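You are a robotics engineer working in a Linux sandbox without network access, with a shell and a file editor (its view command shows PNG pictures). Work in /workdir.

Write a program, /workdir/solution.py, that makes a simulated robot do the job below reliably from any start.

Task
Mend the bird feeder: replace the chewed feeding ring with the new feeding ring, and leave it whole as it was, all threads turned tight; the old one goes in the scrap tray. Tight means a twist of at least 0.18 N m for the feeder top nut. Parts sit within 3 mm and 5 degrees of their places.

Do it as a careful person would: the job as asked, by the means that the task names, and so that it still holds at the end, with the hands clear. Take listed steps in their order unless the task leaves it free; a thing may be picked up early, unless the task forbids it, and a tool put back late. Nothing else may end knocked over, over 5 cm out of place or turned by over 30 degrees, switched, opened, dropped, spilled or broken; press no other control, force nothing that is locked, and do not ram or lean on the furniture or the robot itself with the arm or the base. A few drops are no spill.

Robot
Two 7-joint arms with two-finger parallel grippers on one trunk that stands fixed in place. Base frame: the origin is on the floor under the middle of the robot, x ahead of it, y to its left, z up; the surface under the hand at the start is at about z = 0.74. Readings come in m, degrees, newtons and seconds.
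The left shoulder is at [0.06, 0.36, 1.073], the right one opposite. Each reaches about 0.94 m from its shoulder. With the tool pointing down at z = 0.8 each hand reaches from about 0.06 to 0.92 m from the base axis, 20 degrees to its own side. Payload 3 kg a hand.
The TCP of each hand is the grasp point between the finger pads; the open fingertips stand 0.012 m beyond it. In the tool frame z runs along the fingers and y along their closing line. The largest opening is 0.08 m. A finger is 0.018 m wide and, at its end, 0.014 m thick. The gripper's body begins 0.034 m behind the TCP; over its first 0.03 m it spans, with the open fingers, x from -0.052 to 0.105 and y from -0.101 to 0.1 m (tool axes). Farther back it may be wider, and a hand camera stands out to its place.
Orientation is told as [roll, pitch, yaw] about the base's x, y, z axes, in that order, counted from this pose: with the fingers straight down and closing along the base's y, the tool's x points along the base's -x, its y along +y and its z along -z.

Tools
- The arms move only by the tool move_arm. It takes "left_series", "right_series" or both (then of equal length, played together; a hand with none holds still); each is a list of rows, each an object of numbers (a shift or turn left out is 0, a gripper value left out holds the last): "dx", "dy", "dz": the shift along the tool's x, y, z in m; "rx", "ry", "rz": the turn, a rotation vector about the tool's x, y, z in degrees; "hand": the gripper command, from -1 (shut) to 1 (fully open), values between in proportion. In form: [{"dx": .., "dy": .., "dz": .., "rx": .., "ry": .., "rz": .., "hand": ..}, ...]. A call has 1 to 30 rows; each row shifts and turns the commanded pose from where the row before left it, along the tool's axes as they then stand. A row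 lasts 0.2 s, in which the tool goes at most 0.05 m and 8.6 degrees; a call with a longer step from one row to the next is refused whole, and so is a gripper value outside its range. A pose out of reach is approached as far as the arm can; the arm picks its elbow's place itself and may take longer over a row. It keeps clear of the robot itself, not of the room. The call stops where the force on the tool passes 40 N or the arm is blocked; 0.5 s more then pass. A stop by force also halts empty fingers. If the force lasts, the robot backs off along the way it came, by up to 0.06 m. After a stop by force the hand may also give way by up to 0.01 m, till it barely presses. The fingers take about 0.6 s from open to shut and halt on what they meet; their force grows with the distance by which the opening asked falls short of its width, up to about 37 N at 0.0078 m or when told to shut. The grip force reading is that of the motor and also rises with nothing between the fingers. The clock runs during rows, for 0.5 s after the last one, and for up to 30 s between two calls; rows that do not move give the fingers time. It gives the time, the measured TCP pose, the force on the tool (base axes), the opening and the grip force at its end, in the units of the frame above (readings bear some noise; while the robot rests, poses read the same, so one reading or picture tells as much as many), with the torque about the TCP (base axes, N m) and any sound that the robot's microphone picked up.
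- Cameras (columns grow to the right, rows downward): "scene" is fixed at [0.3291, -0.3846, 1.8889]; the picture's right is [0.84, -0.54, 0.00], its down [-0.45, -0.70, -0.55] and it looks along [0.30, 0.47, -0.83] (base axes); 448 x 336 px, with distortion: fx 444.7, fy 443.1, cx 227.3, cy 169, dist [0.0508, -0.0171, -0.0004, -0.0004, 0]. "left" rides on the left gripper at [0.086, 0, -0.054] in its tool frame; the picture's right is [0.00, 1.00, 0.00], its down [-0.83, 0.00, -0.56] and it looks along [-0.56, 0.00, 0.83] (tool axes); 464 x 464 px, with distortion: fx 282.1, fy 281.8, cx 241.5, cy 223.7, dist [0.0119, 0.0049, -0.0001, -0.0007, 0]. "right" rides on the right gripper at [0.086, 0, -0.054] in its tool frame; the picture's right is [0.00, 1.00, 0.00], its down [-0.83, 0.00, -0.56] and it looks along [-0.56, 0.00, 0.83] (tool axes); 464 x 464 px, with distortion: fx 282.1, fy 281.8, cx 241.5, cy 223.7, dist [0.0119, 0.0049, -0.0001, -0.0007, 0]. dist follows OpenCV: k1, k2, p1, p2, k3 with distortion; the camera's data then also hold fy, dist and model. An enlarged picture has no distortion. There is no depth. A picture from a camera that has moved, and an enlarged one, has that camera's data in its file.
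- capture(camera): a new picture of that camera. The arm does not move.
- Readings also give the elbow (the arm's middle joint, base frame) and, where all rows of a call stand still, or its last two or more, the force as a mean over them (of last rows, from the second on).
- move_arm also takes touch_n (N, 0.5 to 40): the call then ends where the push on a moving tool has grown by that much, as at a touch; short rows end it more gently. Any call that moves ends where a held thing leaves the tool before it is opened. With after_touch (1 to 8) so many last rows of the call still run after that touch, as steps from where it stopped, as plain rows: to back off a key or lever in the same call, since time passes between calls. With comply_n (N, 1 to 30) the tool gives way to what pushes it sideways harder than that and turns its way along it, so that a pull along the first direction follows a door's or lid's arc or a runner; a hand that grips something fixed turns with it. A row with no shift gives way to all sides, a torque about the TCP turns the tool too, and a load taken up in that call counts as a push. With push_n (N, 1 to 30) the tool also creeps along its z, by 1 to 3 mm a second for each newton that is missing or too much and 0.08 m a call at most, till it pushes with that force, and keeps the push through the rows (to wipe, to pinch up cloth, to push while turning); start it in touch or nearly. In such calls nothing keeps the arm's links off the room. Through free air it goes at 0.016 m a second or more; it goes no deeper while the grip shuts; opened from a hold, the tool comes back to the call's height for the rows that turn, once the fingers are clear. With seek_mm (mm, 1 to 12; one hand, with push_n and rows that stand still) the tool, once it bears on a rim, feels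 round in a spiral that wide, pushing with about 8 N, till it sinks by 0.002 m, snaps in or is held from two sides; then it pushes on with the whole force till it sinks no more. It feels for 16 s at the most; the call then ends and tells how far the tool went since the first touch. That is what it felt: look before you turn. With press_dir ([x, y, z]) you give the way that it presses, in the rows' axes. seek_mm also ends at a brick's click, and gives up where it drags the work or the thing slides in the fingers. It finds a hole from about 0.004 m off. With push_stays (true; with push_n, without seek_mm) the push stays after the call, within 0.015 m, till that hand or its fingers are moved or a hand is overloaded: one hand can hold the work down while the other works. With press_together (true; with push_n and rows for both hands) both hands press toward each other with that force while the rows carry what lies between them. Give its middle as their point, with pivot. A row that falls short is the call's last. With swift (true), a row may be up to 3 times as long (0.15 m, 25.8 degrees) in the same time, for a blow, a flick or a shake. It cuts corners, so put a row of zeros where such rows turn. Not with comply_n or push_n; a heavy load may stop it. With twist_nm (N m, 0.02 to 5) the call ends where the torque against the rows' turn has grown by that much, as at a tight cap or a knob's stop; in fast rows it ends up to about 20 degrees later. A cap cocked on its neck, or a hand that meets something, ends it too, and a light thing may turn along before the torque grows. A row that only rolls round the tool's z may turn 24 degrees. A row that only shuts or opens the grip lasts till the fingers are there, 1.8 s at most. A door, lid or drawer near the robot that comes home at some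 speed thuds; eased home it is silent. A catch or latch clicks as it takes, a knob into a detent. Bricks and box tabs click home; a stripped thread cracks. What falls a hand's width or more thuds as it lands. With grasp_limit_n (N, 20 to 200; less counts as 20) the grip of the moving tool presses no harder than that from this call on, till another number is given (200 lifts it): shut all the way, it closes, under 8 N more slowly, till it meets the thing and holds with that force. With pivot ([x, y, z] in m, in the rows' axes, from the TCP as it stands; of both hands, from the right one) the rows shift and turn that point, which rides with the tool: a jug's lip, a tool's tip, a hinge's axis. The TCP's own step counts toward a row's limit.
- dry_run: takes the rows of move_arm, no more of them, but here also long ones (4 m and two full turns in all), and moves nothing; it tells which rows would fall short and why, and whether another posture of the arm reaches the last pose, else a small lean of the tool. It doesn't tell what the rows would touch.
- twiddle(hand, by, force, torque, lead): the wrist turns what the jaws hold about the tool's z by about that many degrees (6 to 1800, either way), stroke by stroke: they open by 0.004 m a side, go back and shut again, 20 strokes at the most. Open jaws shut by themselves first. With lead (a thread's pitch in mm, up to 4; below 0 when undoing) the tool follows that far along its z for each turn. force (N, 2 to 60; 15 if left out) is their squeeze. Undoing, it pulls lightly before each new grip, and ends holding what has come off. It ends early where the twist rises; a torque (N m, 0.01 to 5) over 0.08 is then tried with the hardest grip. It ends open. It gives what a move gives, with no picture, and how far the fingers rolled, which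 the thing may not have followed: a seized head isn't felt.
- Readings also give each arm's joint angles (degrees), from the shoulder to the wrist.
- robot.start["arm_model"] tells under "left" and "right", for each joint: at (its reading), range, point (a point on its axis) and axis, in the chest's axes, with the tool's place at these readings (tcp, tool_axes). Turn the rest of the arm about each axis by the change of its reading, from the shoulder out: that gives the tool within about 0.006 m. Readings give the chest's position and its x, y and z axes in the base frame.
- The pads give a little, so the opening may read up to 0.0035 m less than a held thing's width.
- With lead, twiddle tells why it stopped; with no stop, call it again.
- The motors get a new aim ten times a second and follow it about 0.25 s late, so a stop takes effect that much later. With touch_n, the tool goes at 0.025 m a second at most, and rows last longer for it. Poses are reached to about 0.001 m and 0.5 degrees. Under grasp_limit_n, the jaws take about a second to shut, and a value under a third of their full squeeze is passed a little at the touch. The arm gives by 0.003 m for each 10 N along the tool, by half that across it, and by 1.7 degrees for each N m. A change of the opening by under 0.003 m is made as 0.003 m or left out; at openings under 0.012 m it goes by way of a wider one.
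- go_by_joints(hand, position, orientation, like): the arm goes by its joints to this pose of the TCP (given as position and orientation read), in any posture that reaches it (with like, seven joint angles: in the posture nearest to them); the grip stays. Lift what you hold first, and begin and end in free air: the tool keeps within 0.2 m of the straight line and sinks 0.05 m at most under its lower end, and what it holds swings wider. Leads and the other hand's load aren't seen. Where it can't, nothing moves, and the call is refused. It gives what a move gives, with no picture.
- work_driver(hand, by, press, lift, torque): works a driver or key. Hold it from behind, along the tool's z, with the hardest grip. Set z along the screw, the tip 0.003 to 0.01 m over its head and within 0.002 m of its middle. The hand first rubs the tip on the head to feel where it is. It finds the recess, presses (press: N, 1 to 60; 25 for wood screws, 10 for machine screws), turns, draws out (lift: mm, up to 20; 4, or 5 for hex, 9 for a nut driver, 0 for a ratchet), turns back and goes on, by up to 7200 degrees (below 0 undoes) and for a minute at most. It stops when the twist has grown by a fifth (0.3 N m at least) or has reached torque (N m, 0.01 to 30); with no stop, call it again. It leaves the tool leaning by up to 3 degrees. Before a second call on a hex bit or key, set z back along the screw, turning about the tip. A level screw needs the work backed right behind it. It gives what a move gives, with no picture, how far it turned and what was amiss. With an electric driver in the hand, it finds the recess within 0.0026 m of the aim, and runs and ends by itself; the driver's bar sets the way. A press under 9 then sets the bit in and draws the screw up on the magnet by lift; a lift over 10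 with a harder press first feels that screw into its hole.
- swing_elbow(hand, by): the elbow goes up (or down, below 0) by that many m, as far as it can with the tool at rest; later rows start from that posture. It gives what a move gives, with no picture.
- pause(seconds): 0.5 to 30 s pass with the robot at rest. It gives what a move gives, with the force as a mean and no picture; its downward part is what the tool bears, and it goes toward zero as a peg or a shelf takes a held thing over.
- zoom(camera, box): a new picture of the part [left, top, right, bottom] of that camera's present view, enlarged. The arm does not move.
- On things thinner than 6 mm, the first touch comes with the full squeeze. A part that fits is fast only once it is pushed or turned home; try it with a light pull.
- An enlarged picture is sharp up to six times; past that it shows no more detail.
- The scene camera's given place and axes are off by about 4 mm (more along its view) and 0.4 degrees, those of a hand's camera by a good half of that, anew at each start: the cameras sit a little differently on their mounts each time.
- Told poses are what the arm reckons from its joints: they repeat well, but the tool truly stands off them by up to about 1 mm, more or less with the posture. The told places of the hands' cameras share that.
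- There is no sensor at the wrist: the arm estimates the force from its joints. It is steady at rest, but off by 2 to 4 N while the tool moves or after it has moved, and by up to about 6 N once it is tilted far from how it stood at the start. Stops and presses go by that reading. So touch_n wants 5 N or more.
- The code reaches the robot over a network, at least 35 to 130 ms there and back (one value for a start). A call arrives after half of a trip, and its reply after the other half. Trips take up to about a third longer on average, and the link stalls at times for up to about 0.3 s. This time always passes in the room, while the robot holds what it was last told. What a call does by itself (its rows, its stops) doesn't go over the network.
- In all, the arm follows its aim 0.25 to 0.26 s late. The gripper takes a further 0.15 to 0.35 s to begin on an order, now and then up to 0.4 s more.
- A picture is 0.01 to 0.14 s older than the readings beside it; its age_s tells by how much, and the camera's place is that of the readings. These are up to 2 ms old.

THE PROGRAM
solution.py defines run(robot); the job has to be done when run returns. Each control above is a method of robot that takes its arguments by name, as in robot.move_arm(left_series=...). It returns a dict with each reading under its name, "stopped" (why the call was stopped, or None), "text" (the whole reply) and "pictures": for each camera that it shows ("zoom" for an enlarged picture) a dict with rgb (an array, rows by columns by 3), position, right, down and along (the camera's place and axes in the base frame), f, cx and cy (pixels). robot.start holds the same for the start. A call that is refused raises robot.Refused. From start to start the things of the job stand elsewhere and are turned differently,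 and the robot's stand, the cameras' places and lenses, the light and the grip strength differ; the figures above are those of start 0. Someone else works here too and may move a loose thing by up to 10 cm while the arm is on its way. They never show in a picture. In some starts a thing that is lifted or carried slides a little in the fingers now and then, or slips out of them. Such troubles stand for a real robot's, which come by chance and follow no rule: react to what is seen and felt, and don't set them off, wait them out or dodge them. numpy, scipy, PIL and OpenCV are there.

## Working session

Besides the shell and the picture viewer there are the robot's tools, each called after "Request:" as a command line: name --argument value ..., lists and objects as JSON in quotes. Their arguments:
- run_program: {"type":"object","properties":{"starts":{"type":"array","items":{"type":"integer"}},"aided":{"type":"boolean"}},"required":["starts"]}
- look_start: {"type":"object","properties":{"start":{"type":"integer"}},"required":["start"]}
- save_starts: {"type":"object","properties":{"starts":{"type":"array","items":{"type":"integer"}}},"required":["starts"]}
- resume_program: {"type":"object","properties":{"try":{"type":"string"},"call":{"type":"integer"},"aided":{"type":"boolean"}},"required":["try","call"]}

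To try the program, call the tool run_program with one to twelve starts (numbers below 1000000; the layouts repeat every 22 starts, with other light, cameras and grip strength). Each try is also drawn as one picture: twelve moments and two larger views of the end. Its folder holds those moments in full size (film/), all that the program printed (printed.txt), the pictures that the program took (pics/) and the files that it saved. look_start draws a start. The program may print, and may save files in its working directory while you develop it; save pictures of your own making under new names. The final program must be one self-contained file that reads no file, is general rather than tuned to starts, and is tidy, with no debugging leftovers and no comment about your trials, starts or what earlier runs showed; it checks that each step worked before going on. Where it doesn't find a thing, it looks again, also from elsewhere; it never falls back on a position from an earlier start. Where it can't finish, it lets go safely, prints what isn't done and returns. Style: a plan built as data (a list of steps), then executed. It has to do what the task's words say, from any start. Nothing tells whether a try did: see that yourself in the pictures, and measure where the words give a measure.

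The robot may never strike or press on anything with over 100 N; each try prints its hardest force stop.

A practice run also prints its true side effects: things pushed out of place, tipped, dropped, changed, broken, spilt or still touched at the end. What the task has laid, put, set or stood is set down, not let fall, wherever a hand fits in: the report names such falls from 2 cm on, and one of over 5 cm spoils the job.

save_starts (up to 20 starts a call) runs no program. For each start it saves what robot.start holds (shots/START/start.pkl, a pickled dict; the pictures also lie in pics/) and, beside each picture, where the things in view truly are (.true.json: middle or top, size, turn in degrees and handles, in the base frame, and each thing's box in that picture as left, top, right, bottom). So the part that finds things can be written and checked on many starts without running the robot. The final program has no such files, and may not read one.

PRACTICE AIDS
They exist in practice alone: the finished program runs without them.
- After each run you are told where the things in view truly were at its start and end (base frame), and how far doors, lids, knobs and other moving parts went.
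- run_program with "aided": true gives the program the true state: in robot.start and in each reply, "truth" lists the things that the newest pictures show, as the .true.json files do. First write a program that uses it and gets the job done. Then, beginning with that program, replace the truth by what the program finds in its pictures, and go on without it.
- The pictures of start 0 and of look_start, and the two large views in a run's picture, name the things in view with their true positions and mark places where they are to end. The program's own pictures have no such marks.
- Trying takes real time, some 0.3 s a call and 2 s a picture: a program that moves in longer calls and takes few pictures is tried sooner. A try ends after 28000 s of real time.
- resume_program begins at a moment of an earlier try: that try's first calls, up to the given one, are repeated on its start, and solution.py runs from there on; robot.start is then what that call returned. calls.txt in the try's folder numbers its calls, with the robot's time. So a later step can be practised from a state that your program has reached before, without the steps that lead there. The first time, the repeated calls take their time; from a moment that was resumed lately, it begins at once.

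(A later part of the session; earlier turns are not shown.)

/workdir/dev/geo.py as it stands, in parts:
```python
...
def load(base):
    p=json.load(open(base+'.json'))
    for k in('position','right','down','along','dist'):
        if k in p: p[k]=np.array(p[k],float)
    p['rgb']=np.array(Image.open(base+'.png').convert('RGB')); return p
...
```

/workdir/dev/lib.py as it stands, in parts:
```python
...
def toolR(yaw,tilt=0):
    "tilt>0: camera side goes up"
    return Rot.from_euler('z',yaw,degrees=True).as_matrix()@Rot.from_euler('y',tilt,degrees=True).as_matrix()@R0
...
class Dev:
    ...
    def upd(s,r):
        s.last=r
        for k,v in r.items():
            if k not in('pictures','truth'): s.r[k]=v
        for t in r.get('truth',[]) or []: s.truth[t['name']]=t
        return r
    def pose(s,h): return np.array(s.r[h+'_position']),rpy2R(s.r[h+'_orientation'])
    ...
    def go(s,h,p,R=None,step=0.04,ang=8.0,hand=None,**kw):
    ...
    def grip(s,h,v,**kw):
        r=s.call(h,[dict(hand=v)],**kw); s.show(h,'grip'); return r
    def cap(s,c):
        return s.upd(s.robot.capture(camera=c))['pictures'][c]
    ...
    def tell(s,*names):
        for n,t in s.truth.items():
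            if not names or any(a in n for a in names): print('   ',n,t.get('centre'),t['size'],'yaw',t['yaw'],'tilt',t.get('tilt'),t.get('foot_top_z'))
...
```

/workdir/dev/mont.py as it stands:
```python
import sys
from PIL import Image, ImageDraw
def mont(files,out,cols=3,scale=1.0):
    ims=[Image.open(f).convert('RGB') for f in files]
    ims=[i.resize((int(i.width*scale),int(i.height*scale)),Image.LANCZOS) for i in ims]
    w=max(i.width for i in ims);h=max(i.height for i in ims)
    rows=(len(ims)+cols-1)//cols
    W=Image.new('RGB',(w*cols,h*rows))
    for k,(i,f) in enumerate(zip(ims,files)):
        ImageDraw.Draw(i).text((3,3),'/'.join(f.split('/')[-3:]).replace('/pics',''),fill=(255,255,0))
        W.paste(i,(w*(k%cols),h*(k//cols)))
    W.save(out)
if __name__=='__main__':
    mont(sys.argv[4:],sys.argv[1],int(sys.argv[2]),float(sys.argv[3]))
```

View /workdir/dev/m.png

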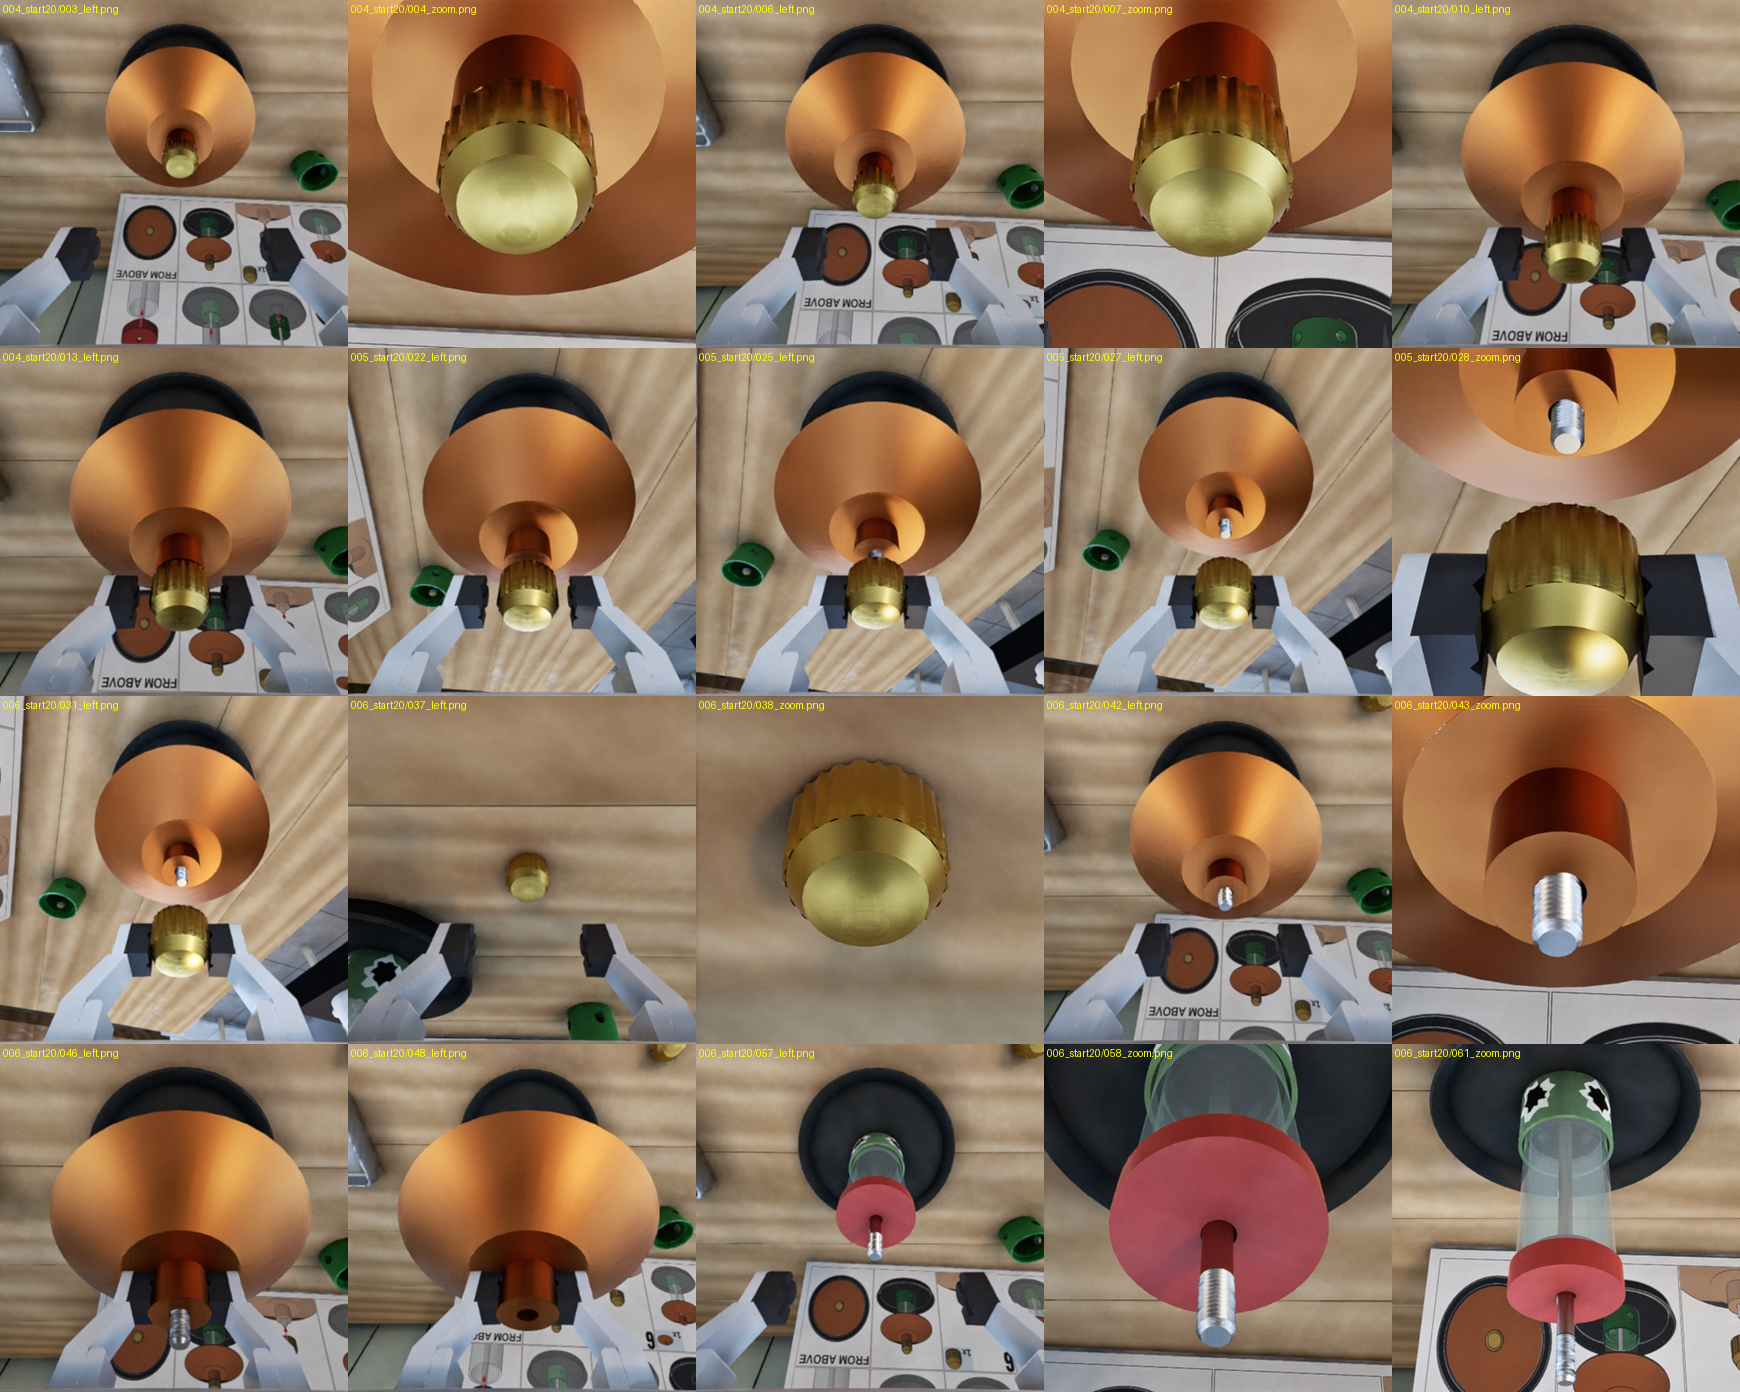

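View /workdir/dev/m2.png

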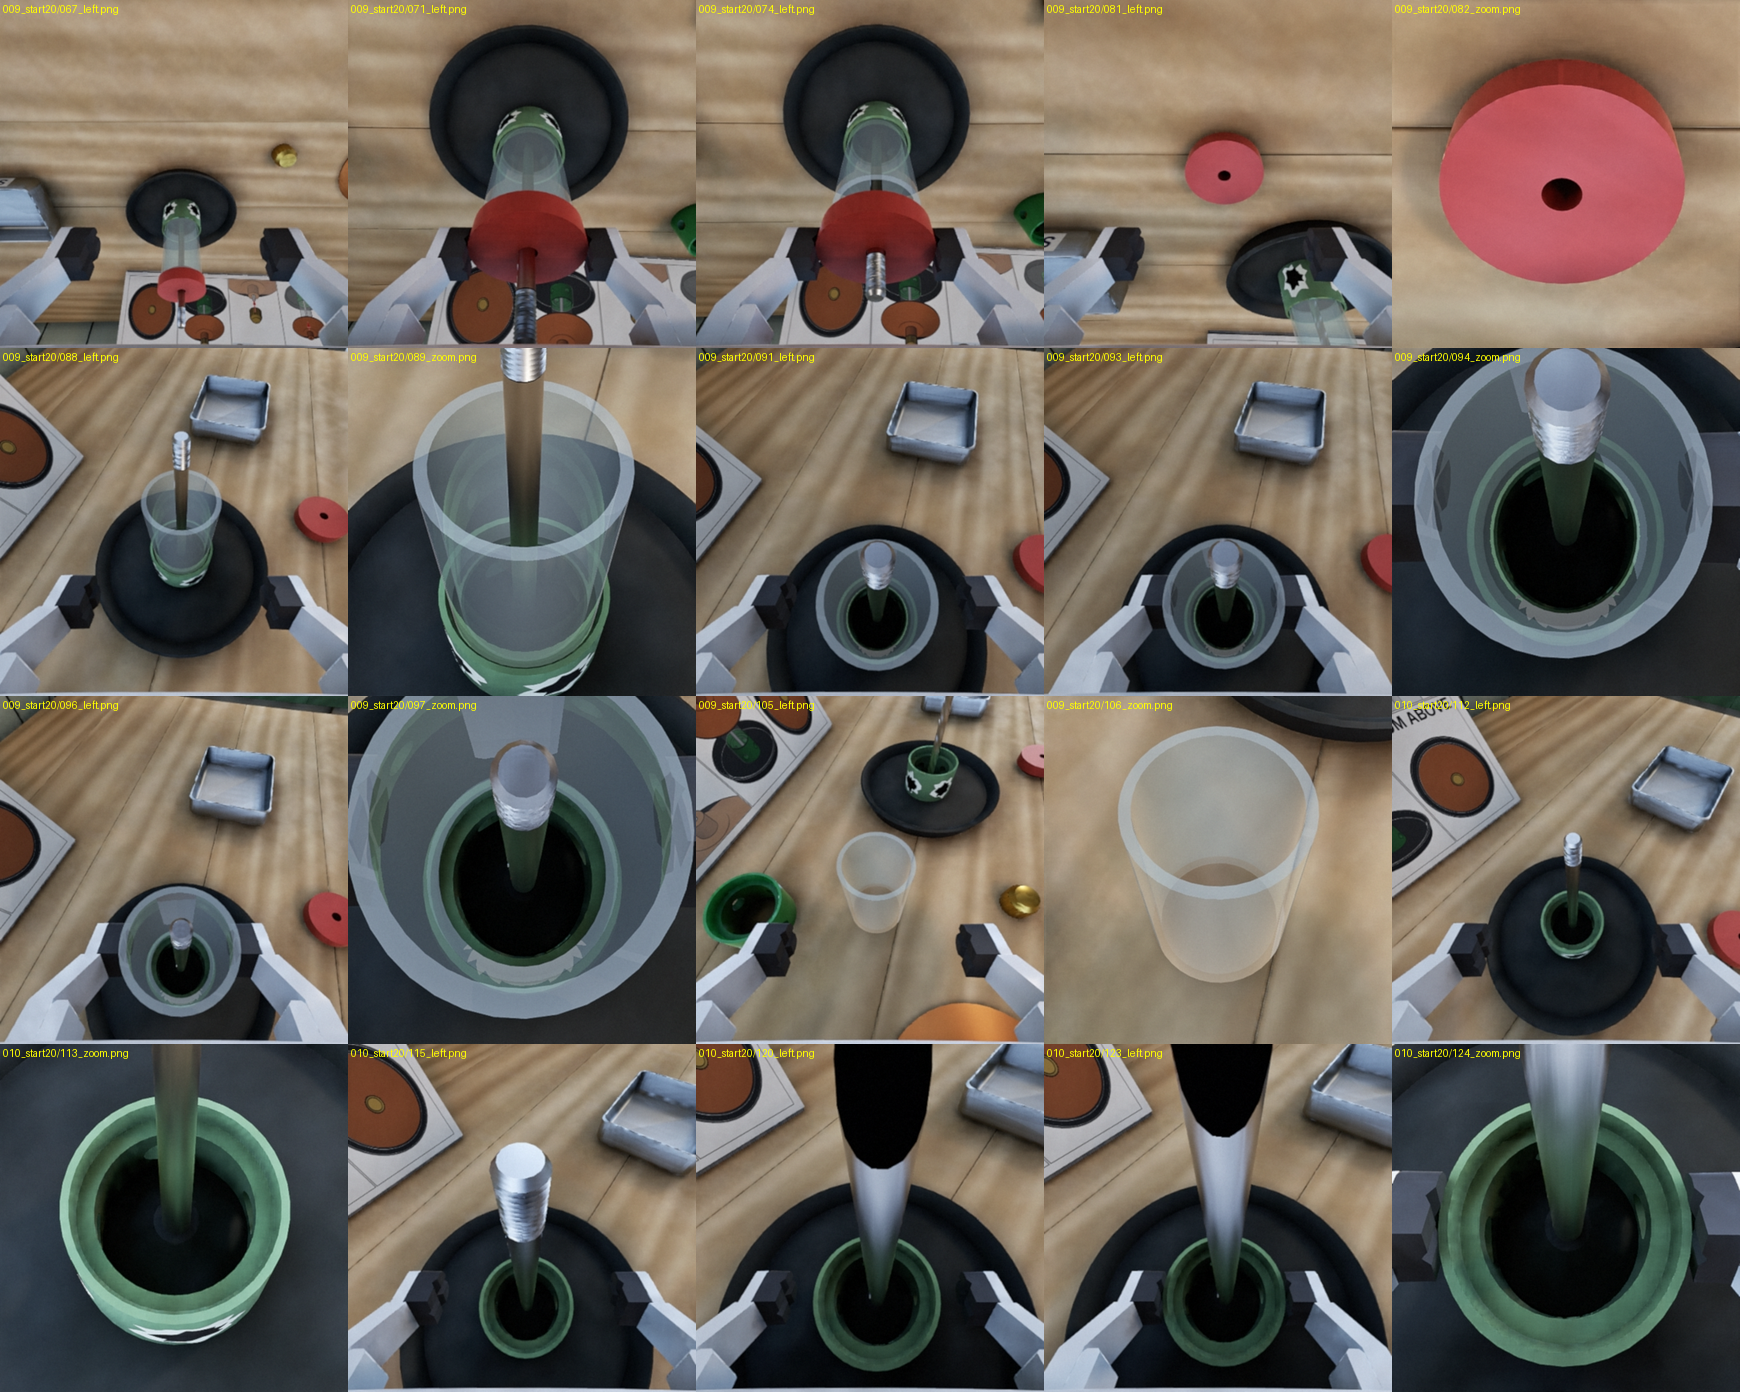

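View /workdir/dev/m3.png

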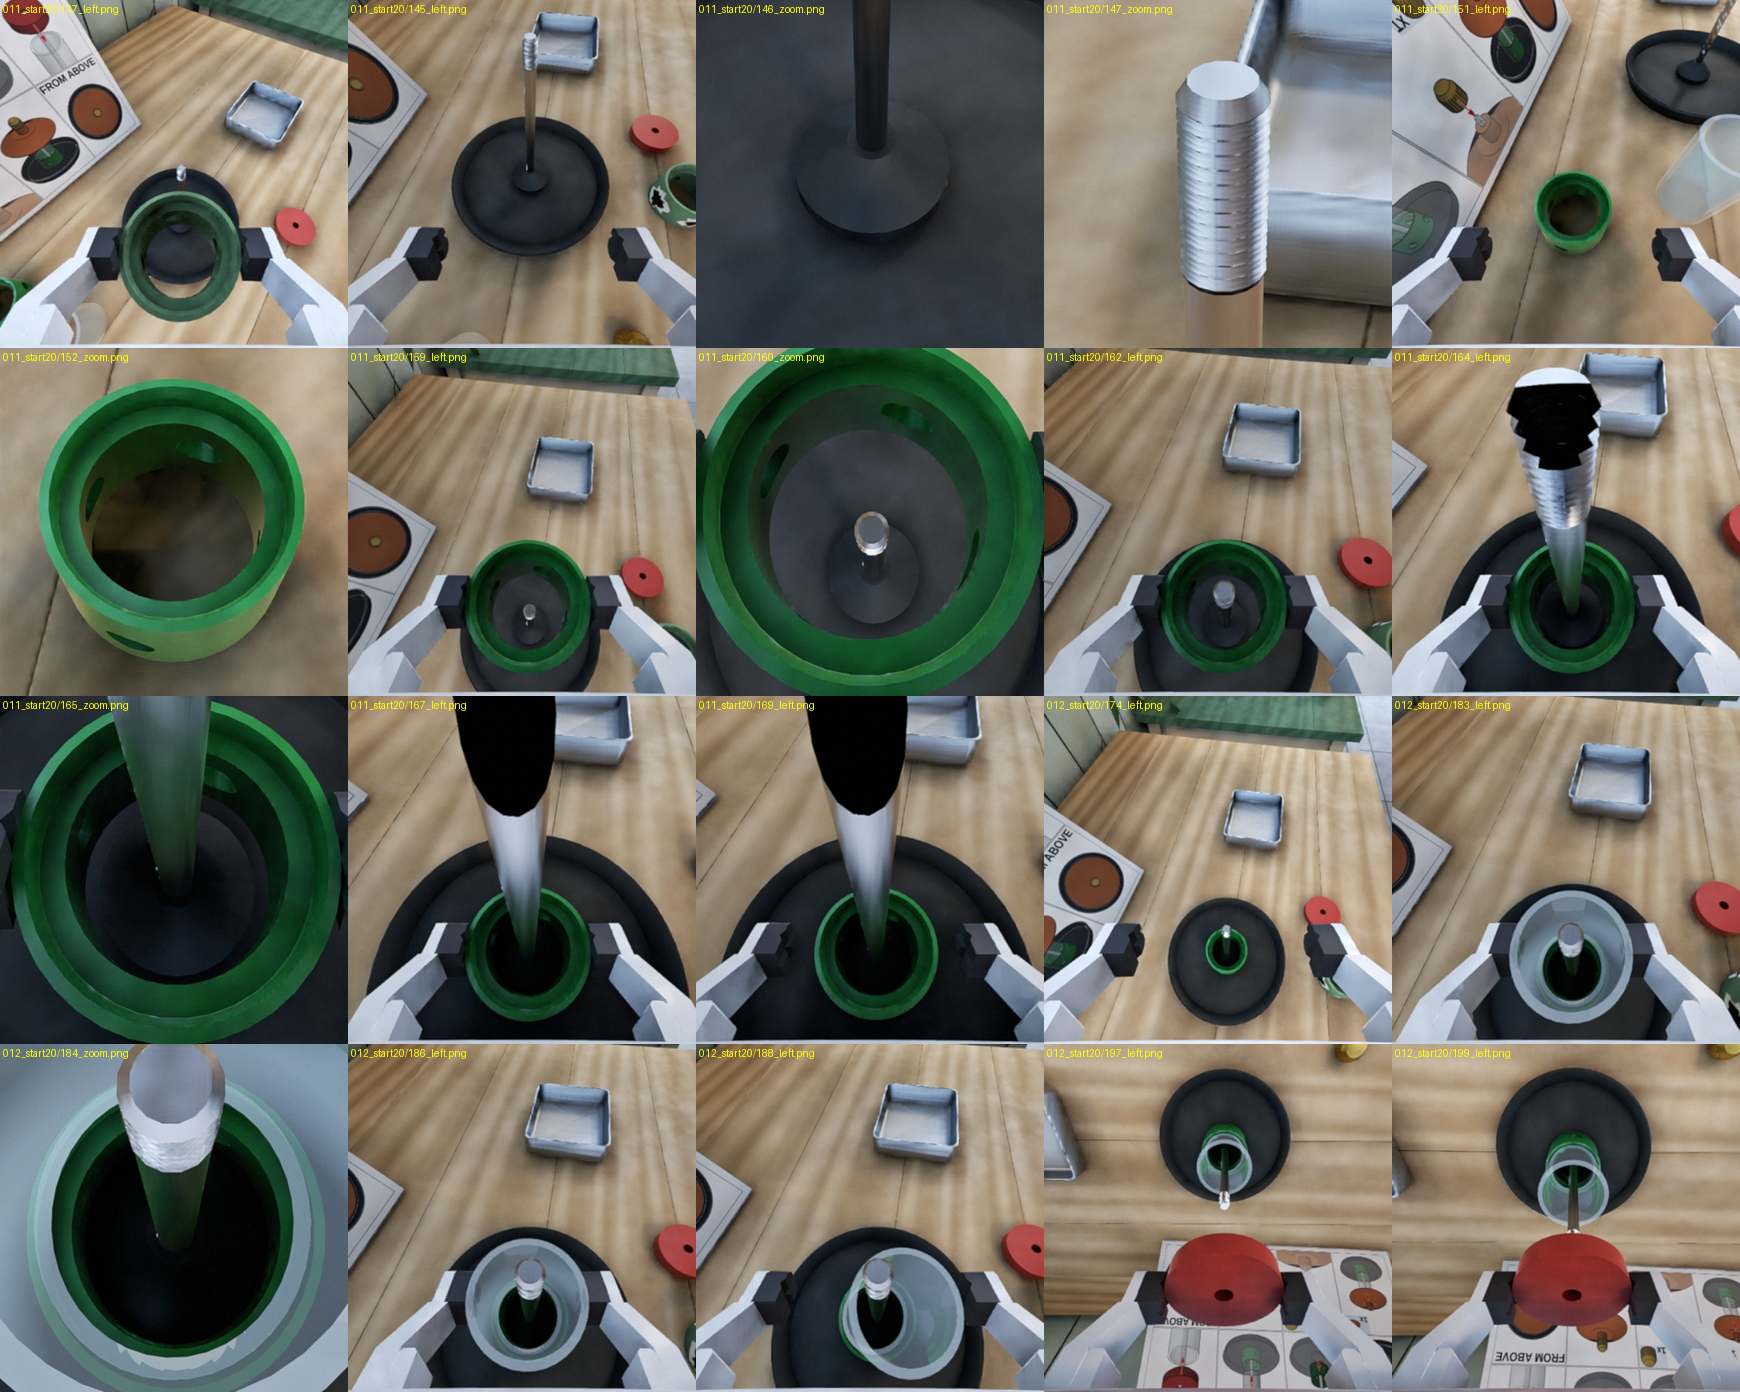

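```bash
cd /workdir/runs; python ../dev/mont.py ../dev/m.png 4 0.9 008_start{4,5,9,14}/pics/{004_left,005_zoom,009_left,010_zoom}.png; cat 008_start{4,5,9,14}/printed.txt | cut -c1-220; cat ../dev/e5.py | head -40; python - <<'E'
import json
for i in range(22):
    T={}
    for c in('scene','left','right'):
        d=json.load(open(f'/workdir/shots/{i}/pics/000_{c}.true.json'))
        for t in (d if isinstance(d,list) else d['things']): T[t['name']]=t
    print(i,[(n[:12],t.get('centre'),t['yaw'],t.get('tilt')) for n,t in T.items() if n in('bird feeder dish','new feeding ring','scrap tray') or 'leaf' in n or 'instr' in n])
E
```

```text
    bird feeder dish [0.62, 0.288, 0.821] [0.166, 0.17, 0.161] yaw -168.0 tilt 0 [0.74, 0.901]
    new feeding ring [0.645, 0.223, 0.77] [0.055, 0.055, 0.036] yaw -121.0 tilt 20 [0.74, 0.801]
    feeder roof [0.62, 0.288, 0.868] [0.137, 0.137, 0.044] yaw -168.0 tilt 0 [0.846, 0.89]
go [0.425 0.223 0.95 ] t=1.8 left [0.4248, 0.2232, 0.9498] [0.1, -0.1, 0.0] F [2.7, -0.1, 0.8] T [0.03, 0.45, 0.01] w 0.08 0.2 q [7.6, -16.3, 13.8, 156.2, 5.8, 39.8, 16.4] 
go [0.495 0.223 0.86 ] t=3.4 left [0.4946, 0.2224, 0.8602] [0.1, -19.9, -0.1] F [1.1, -2.1, 0.3] T [0.21, 0.07, 0.18] w 0.08 0.1 q [7.3, 8.3, 1.7, 150.4, -64.3, 3.7, 72.5] 
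    bird feeder dish [0.62, 0.288, 0.821] [0.166, 0.17, 0.161] yaw -168.0 tilt 0 [0.74, 0.901]
    new feeding ring [0.645, 0.222, 0.771] [0.055, 0.055, 0.036] yaw -118.0 tilt 22 [0.74, 0.802]
go [0.495 0.223 0.98 ] t=5.3 left [0.4944, 0.2229, 0.9803] [-0.3, -0.2, 0.0] F [-0.1, -0.7, 0.9] T [0.07, 0.16, 0.04] w 0.08 0.1 q [1.7, -8.8, 15.8, 143.0, 3.7, 45.2, 14.6] 
go [0.645 0.193 0.98 ] t=7.6 left [0.6455, 0.1938, 0.9787] [0.5, 0.1, 60.2] F [0.4, -0.6, 0.4] T [0.08, 0.14, -0.04] w 0.08 0.0 q [3.6, 16.6, 13.1, 111.1, -4.7, 53.4, 79.1] 
    bird feeder dish [0.62, 0.288, 0.821] [0.166, 0.17, 0.161] yaw -168.0 tilt 0 [0.74, 0.901]
    new feeding ring [0.645, 0.222, 0.771] [0.055, 0.055, 0.036] yaw -118.0 tilt 22 [0.74, 0.802]
    bird feeder dish [0.591, 0.268, 0.823] [0.166, 0.17, 0.161] yaw -111.0 tilt 2 [0.739, 0.907]
    new feeding ring [0.586, 0.361, 0.766] [0.055, 0.055, 0.036] yaw -100.0 tilt 20 [0.738, 0.795]
    feeder roof [0.591, 0.268, 0.87] [0.137, 0.137, 0.044] yaw -110.0 tilt 1 [0.846, 0.894]
go [0.366 0.361 0.95 ] t=1.4 left [0.3649, 0.361, 0.9496] [-0.1, 0.0, 0.0] F [-0.8, 2.0, -1.1] T [-0.05, -0.24, 0.08] w 0.08 0.0 q [0.4, -33.3, -0.8, 170.5, -0.5, 42.7, 0.1] 
go [0.436 0.361 0.86 ] t=2.7 left [0.4366, 0.3617, 0.8605] [0.0, -19.9, -0.1] F [-0.5, 1.4, -1.5] T [-0.15, -0.35, 0.05] w 0.08 0.1 q [-2.1, -0.8, 1.4, 171.2, -1.6, -10.3, 0.8] 
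    bird feeder dish [0.591, 0.268, 0.823] [0.166, 0.17, 0.161] yaw -111.0 tilt 2 [0.739, 0.907]
    new feeding ring [0.586, 0.361, 0.766] [0.055, 0.055, 0.036] yaw -100.0 tilt 20 [0.738, 0.795]
go [0.436 0.361 0.98 ] t=4.1 left [0.4355, 0.3607, 0.9802] [0.2, -0.2, -0.1] F [-1.4, 1.9, -1.5] T [-0.13, -0.34, -0.09] w 0.08 0.1 q [0.0, -22.6, 0.0, 157.0, -0.2, 45.3, 0.1] 
go [0.586 0.391 0.98 ] t=6.3 left [0.5866, 0.3908, 0.979] [-0.2, 0.1, -60.0] F [-0.9, 0.7, 0.6] T [-0.11, -0.25, 0.08] w 0.08 0.0 q [3.7, 3.3, -7.1, 129.0, 0.6, 47.9, -63.8] 
    bird feeder dish [0.591, 0.268, 0.823] [0.166, 0.17, 0.161] yaw -111.0 tilt 2 [0.739, 0.907]
    new feeding ring [0.586, 0.361, 0.766] [0.055, 0.055, 0.036] yaw -100.0 tilt 20 [0.738, 0.795]
    bird feeder dish [0.707, 0.188, 0.822] [0.166, 0.17, 0.161] yaw -71.0 tilt 1 [0.74, 0.905]
    new feeding ring [0.687, 0.278, 0.766] [0.055, 0.055, 0.036] yaw -94.0 tilt 19 [0.737, 0.795]
    feeder roof [0.707, 0.187, 0.869] [0.137, 0.137, 0.044] yaw -71.0 tilt 1 [0.846, 0.893]
go [0.467 0.278 0.95 ] t=1.6 left [0.4662, 0.278, 0.9509] [0.0, 0.0, 0.1] F [-0.3, 0.2, 0.1] T [-0.03, -0.19, -0.09] w 0.0799 0.0 q [4.1, -11.8, 7.5, 151.8, 2.4, 39.9, 9.7] 
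go [0.537 0.278 0.86 ] t=2.8 left [0.5371, 0.2784, 0.8589] [-0.1, -19.7, 0.0] F [-3.1, 1.0, -0.5] T [-0.3, -0.35, 0.02] w 0.0799 0.2 q [14.3, 11.3, -10.0, 149.9, -34.9, -0.8, 39.7] 
    bird feeder dish [0.697, 0.186, 0.822] [0.166, 0.17, 0.161] yaw -63.0 tilt 1 [0.74, 0.904]
    new feeding ring [0.664, 0.274, 0.766] [0.055, 0.055, 0.036] yaw -89.0 tilt 19 [0.736, 0.795]
go [0.537 0.278 0.98 ] t=4.3 left [0.5358, 0.277, 0.9802] [0.0, -0.2, -0.2] F [0.0, 0.9, -0.8] T [-0.15, -0.18, -0.13] w 0.0799 0.0 q [-1.6, -4.0, 11.5, 137.9, 1.0, 45.9, 8.9] 
go [0.687 0.308 0.98 ] t=6.4 left [0.6877, 0.3092, 0.9803] [0.3, 0.0, -60.0] F [-1.6, 0.4, -0.9] T [-0.22, -0.21, -0.09] w 0.0799 0.0 q [-6.0, 19.5, 11.6, 106.6, -4.9, 54.1, -52.2] 
    bird feeder dish [0.693, 0.187, 0.821] [0.166, 0.17, 0.161] yaw -61.0 tilt 0 [0.74, 0.902]
    new feeding ring [0.659, 0.274, 0.766] [0.055, 0.055, 0.036] yaw -88.0 tilt 20 [0.737, 0.795]
    bird feeder dish [0.644, 0.381, 0.822] [0.166, 0.17, 0.161] yaw -80.0 tilt 1 [0.74, 0.905]
    new feeding ring [0.637, 0.473, 0.766] [0.055, 0.055, 0.036] yaw -71.0 tilt 19 [0.739, 0.792]
    feeder roof [0.644, 0.379, 0.869] [0.137, 0.137, 0.044] yaw -78.0 tilt 1 [0.846, 0.893]
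go [0.417 0.473 0.95 ] t=1.5 left [0.4167, 0.4726, 0.9505] [0.0, 0.0, 0.0] F [-0.3, 0.1, -0.5] T [0.03, -0.01, 0.01] w 0.08 0.1 q [-18.0, -18.7, 0.6, 158.8, 0.3, 40.0, -17.8] 
go [0.487 0.473 0.86 ] t=3.0 left [0.4872, 0.4733, 0.8594] [0.1, -20.0, -0.2] F [-2.6, 0.7, -0.6] T [-0.01, -0.28, 0.0] w 0.08 0.1 q [-10.2, 7.3, 5.1, 152.4, 67.3, 1.2, -72.5] 
    bird feeder dish [0.644, 0.381, 0.822] [0.166, 0.17, 0.161] yaw -79.0 tilt 1 [0.74, 0.905]
    new feeding ring [0.637, 0.473, 0.766] [0.055, 0.055, 0.036] yaw -71.0 tilt 19 [0.739, 0.793]
go [0.487 0.473 0.98 ] t=4.9 left [0.4865, 0.4733, 0.9797] [0.3, -0.1, 0.2] F [0.1, -1.2, -1.8] T [0.16, 0.11, -0.16] w 0.08 0.0 q [-7.6, -10.8, -7.3, 145.6, -2.3, 45.0, -12.8] 
go [0.637 0.503 0.98 ] t=7.1 left [0.6383, 0.5029, 0.98] [-0.6, -0.5, -60.2] F [-1.3, -1.4, -1.6] T [0.18, -0.23, 0.09] w 0.08 0.0 q [-7.9, 14.0, -6.5, 114.2, 2.8, 52.3, -76.1] 
    bird feeder dish [0.644, 0.381, 0.822] [0.166, 0.17, 0.161] yaw -79.0 tilt 1 [0.74, 0.905]
    new feeding ring [0.637, 0.473, 0.766] [0.055, 0.055, 0.036] yaw -71.0 tilt 19 [0.739, 0.793]
def run(robot):
    d=Dev(robot); h='left'; d.tell('new','dish','roof')
    c=np.array(d.truth['new feeding ring']['centre']); f=np.array(d.truth['bird feeder dish']['centre'])
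    d.zoom('scene',robot.start['pictures']['scene'],c,0.16)
    d.go(h,[c[0]-0.22,c[1],0.95],toolR(0,0))
    d.go(h,[c[0]-0.15,c[1],0.86],toolR(0,-20))
    p=d.cap(h); d.zoom(h,p,c,0.12); d.tell('new','dish')
    d.go(h,[c[0]-0.15,c[1],0.98],toolR(0,0))
    s=np.sign(c[1]-f[1])
    d.go(h,[c[0],c[1]+s*0.03,0.98],toolR(-s*60,0))
    p=d.cap(h); d.zoom(h,p,c,0.12); d.tell('new','dish')
0 [('bird feeder ', [0.716, 0.303, 0.821], -157.0, 0), ('new feeding ', [0.847, 0.286, 0.758], -97.0, 0), ('scrap tray', [0.691, 0.009, 0.755], 15.0, 0)]
1 [('bird feeder ', [0.718, 0.135, 0.821], -45.0, 0), ('new feeding ', [0.607, 0.166, 0.758], -62.0, 0), ('scrap tray', [0.7, -0.23, 0.755], -90.0, 0)]
2 [('bird feeder ', [0.579, 0.235, 0.821], -134.0, 0), ('new feeding ', [0.594, 0.347, 0.758], -106.0, 0), ('scrap tray', [0.65, -0.08, 0.755], -90.0, 0)]
3 [('bird feeder ', [0.605, 0.082, 0.821], -135.0, 0), ('new feeding ', [0.796, 0.336, 0.758], -100.0, 0), ('scrap tray', [0.7, -0.23, 0.755], -90.0, 0)]
4 [('bird feeder ', [0.62, 0.288, 0.821], -168.0, 0), ('new feeding ', [0.645, 0.223, 0.77], -121.0, 20), ('bird feeder ', [0.867, 0.076, 0.873], -95.0, 0), ('scrap tray', [0.65, -0.33, 0.755], -90.0, 0)]
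5 [('bird feeder ', [0.591, 0.268, 0.823], -111.0, 2), ('new feeding ', [0.586, 0.361, 0.766], -100.0, 20), ('scrap tray', [0.65, -0.18, 0.755], -90.0, 0), ('bird feeder ', [0.862, 0.041, 0.873], -85.0, 0)]
6 [('bird feeder ', [0.483, -0.02, 0.821], -128.0, 0), ('new feeding ', [0.587, 0.307, 0.758], -93.0, 0), ('scrap tray', [0.6, -0.23, 0.755], -90.0, 0), ('bird feeder ', [0.882, 0.045, 0.873], -86.0, 0)]
7 [('bird feeder ', [0.642, 0.253, 0.821], -71.0, 0), ('new feeding ', [0.579, 0.42, 0.758], -74.0, 0), ('scrap tray', [0.75, -0.13, 0.755], -90.0, 0)]
8 [('bird feeder ', [0.682, 0.072, 0.821], -121.0, 0), ('new feeding ', [0.73, 0.269, 0.758], -106.0, 0), ('scrap tray', [0.7, -0.18, 0.755], -90.0, 0)]
9 [('bird feeder ', [0.707, 0.188, 0.822], -71.0, 1), ('new feeding ', [0.687, 0.278, 0.766], -94.0, 19), ('scrap tray', [0.75, -0.13, 0.755], -90.0, 0)]
10 [('bird feeder ', [0.663, 0.045, 0.821], -137.0, 0), ('new feeding ', [0.721, 0.284, 0.758], -94.0, 0), ('scrap tray', [0.7, -0.28, 0.755], -90.0, 0)]
11 [('bird feeder ', [0.594, 0.129, 0.821], -106.0, 0), ('new feeding ', [0.691, 0.298, 0.758], -91.0, 0), ('scrap tray', [0.7, -0.23, 0.755], -90.0, 0), ('bird feeder ', [0.867, 0.183, 0.873], -98.0, 0)]
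12 [('bird feeder ', [0.723, -0.044, 0.821], -114.0, 0), ('new feeding ', [0.774, 0.275, 0.758], -87.0, 0), ('scrap tray', [0.75, -0.28, 0.755], -90.0, 0)]
13 [('bird feeder ', [0.533, 0.207, 0.821], -175.0, 0), ('new feeding ', [0.671, 0.237, 0.758], -116.0, 0), ('scrap tray', [0.6, -0.23, 0.755], -90.0, 0), ('bird feeder ', [0.872, -0.01, 0.873], -96.0, 0)]
14 [('bird feeder ', [0.644, 0.381, 0.822], -80.0, 1), ('new feeding ', [0.637, 0.473, 0.766], -71.0, 19), ('scrap tray', [0.65, -0.08, 0.755], -90.0, 0)]
15 [('bird feeder ', [0.71, 0.142, 0.821], -109.0, 0), ('new feeding ', [0.784, 0.298, 0.758], -117.0, 0), ('scrap tray', [0.75, -0.23, 0.755], -90.0, 0)]
16 [('bird feeder ', [0.739, 0.073, 0.821], -99.0, 0), ('new feeding ', [0.794, 0.398, 0.758], -99.0, 0), ('scrap tray', [0.75, -0.13, 0.755], -90.0, 0)]
17 [('bird feeder ', [0.524, 0.045, 0.821], -124.0, 0), ('new feeding ', [0.653, 0.344, 0.758], -99.0, 0), ('scrap tray', [0.65, -0.23, 0.755], -90.0, 0), ('bird feeder ', [0.891, 0.173, 0.873], -82.0, 0)]
18 [('bird feeder ', [0.684, 0.13, 0.821], -159.0, 0), ('new feeding ', [0.85, 0.2, 0.758], -112.0, 0), ('scrap tray', [0.75, -0.18, 0.755], -90.0, 0)]
19 [('bird feeder ', [0.731, 0.122, 0.821], -84.0, 0), ('new feeding ', [0.79, 0.454, 0.758], -84.0, 0), ('scrap tray', [0.7, -0.13, 0.755], -90.0, 0)]
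20 [('bird feeder ', [0.665, 0.083, 0.821], -114.0, 0), ('new feeding ', [0.775, 0.295, 0.758], -99.0, 0), ('scrap tray', [0.65, -0.18, 0.755], -90.0, 0), ('bird feeder ', [0.945, 0.178, 0.873], -93.0, 0)]
21 [('bird feeder ', [0.66, 0.131, 0.821], -68.0, 0), ('new feeding ', [0.576, 0.362, 0.758], -79.0, 0), ('scrap tray', [0.75, -0.08, 0.755], -90.0, 0)]
```

View /workdir/dev/m.png

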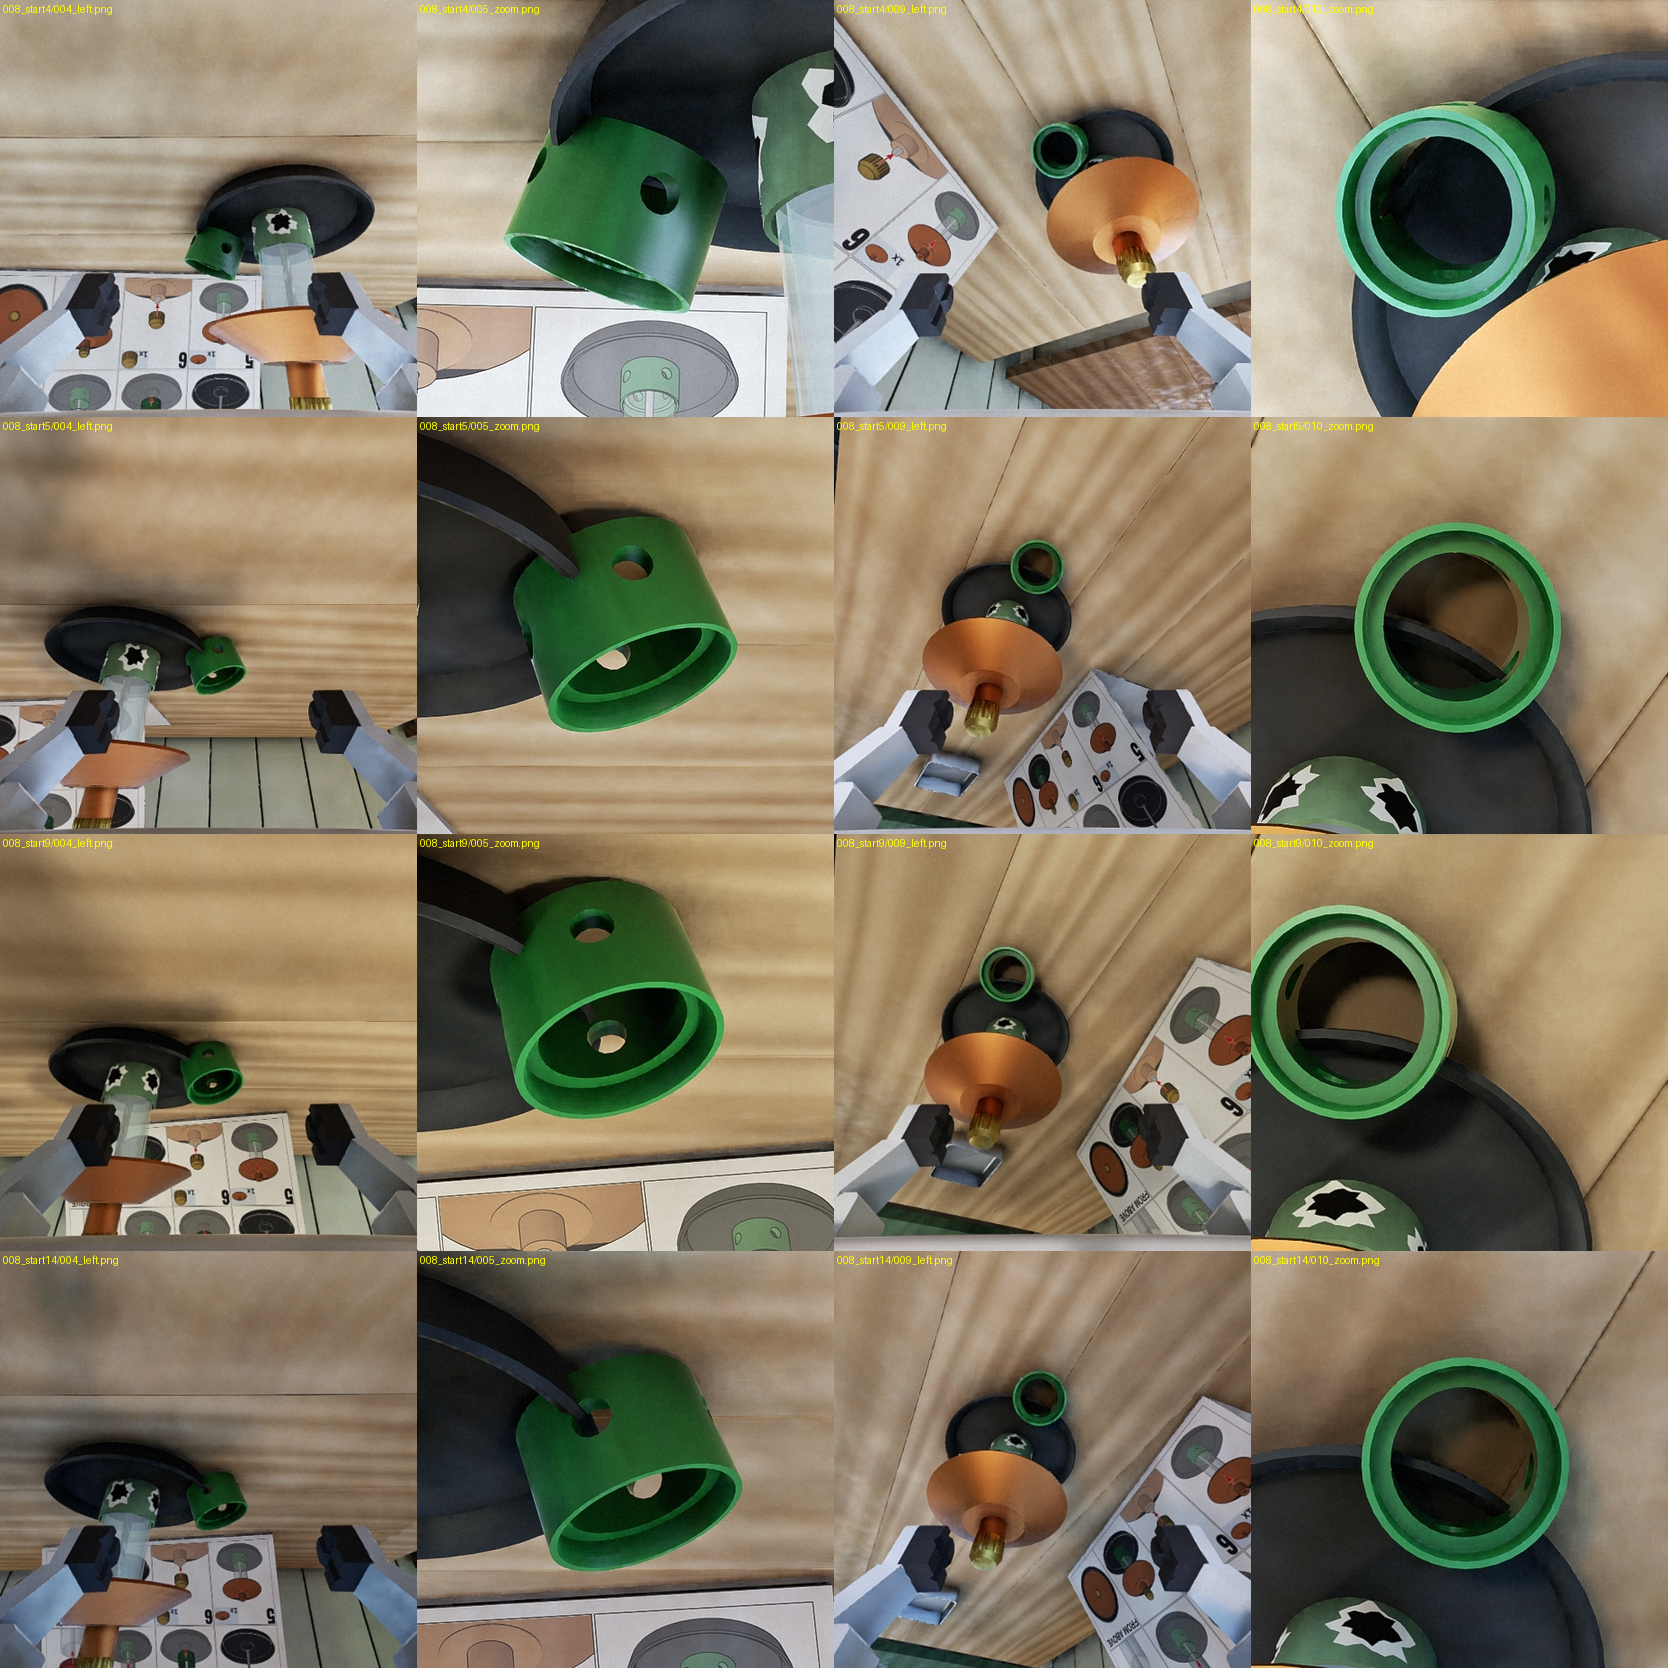

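```bash
cd /workdir/dev; cat > e13.py <<'E'
def run(robot):
    d=Dev(robot); d.tell('new','dish')
    c=np.array(d.truth['new feeding ring']['centre']); f=np.array(d.truth['bird feeder dish']['centre'])
    h='left' if c[1]>f[1] else 'right'; s=1 if h=='left' else -1
    if h=='right': d.go('left',[0.4,0.5,1.1],toolR(0,0))
    d.go(h,[c[0]+0.05,c[1]+s*0.03,1.02],toolR(0,0))
    for k in range(4):
        d.upd(robot.pause(seconds=12)); d.cap(h); print('t',d.r['clock']); d.tell('new','dish')
    c=np.array(d.truth['new feeding ring']['centre']); f=np.array(d.truth['bird feeder dish']['centre'])
    u=(c-f)*[1,1,0]; u/=np.linalg.norm(u); yaw=np.degrees(np.arctan2(u[1],u[0]))
    if h=='right': yaw=-85
    ax=u*np.sin(np.radians(20))+np.array([0,0,np.cos(np.radians(20))])
    g=c+ax*0.014
    d.go(h,g+u*0.06+[0,0,0.2],toolR(s*60,10))
    d.go(h,g+u*0.06+[0,0,0.12],toolR(yaw,65))
    d.go(h,g+u*0.05+[0,0,0.05],toolR(yaw,65)); d.cap(h); d.tell('new','dish')
    c=np.array(d.truth['new feeding ring']['centre']); g=c+ax*0.014
    d.go(h,g,toolR(yaw,65),step=0.005,touch_n=8); d.cap(h)
    d.grip(h,-1); d.cap(h); d.tell('new','dish')
    p,R=d.pose(h)
    for k in range(1,6):
        d.go(h,p+(ax+0.2*u)*0.006*k,step=0.003); d.cap(h); d.tell('new','dish')
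    d.go(h,p+ax*0.035+u*0.06); d.cap(h); d.tell('new','dish')
E
./mk.sh e13.py; cat mk.sh
```

```text
#!/bin/bash
cat /workdir/dev/lib.py "$@" > /workdir/solution.py
```

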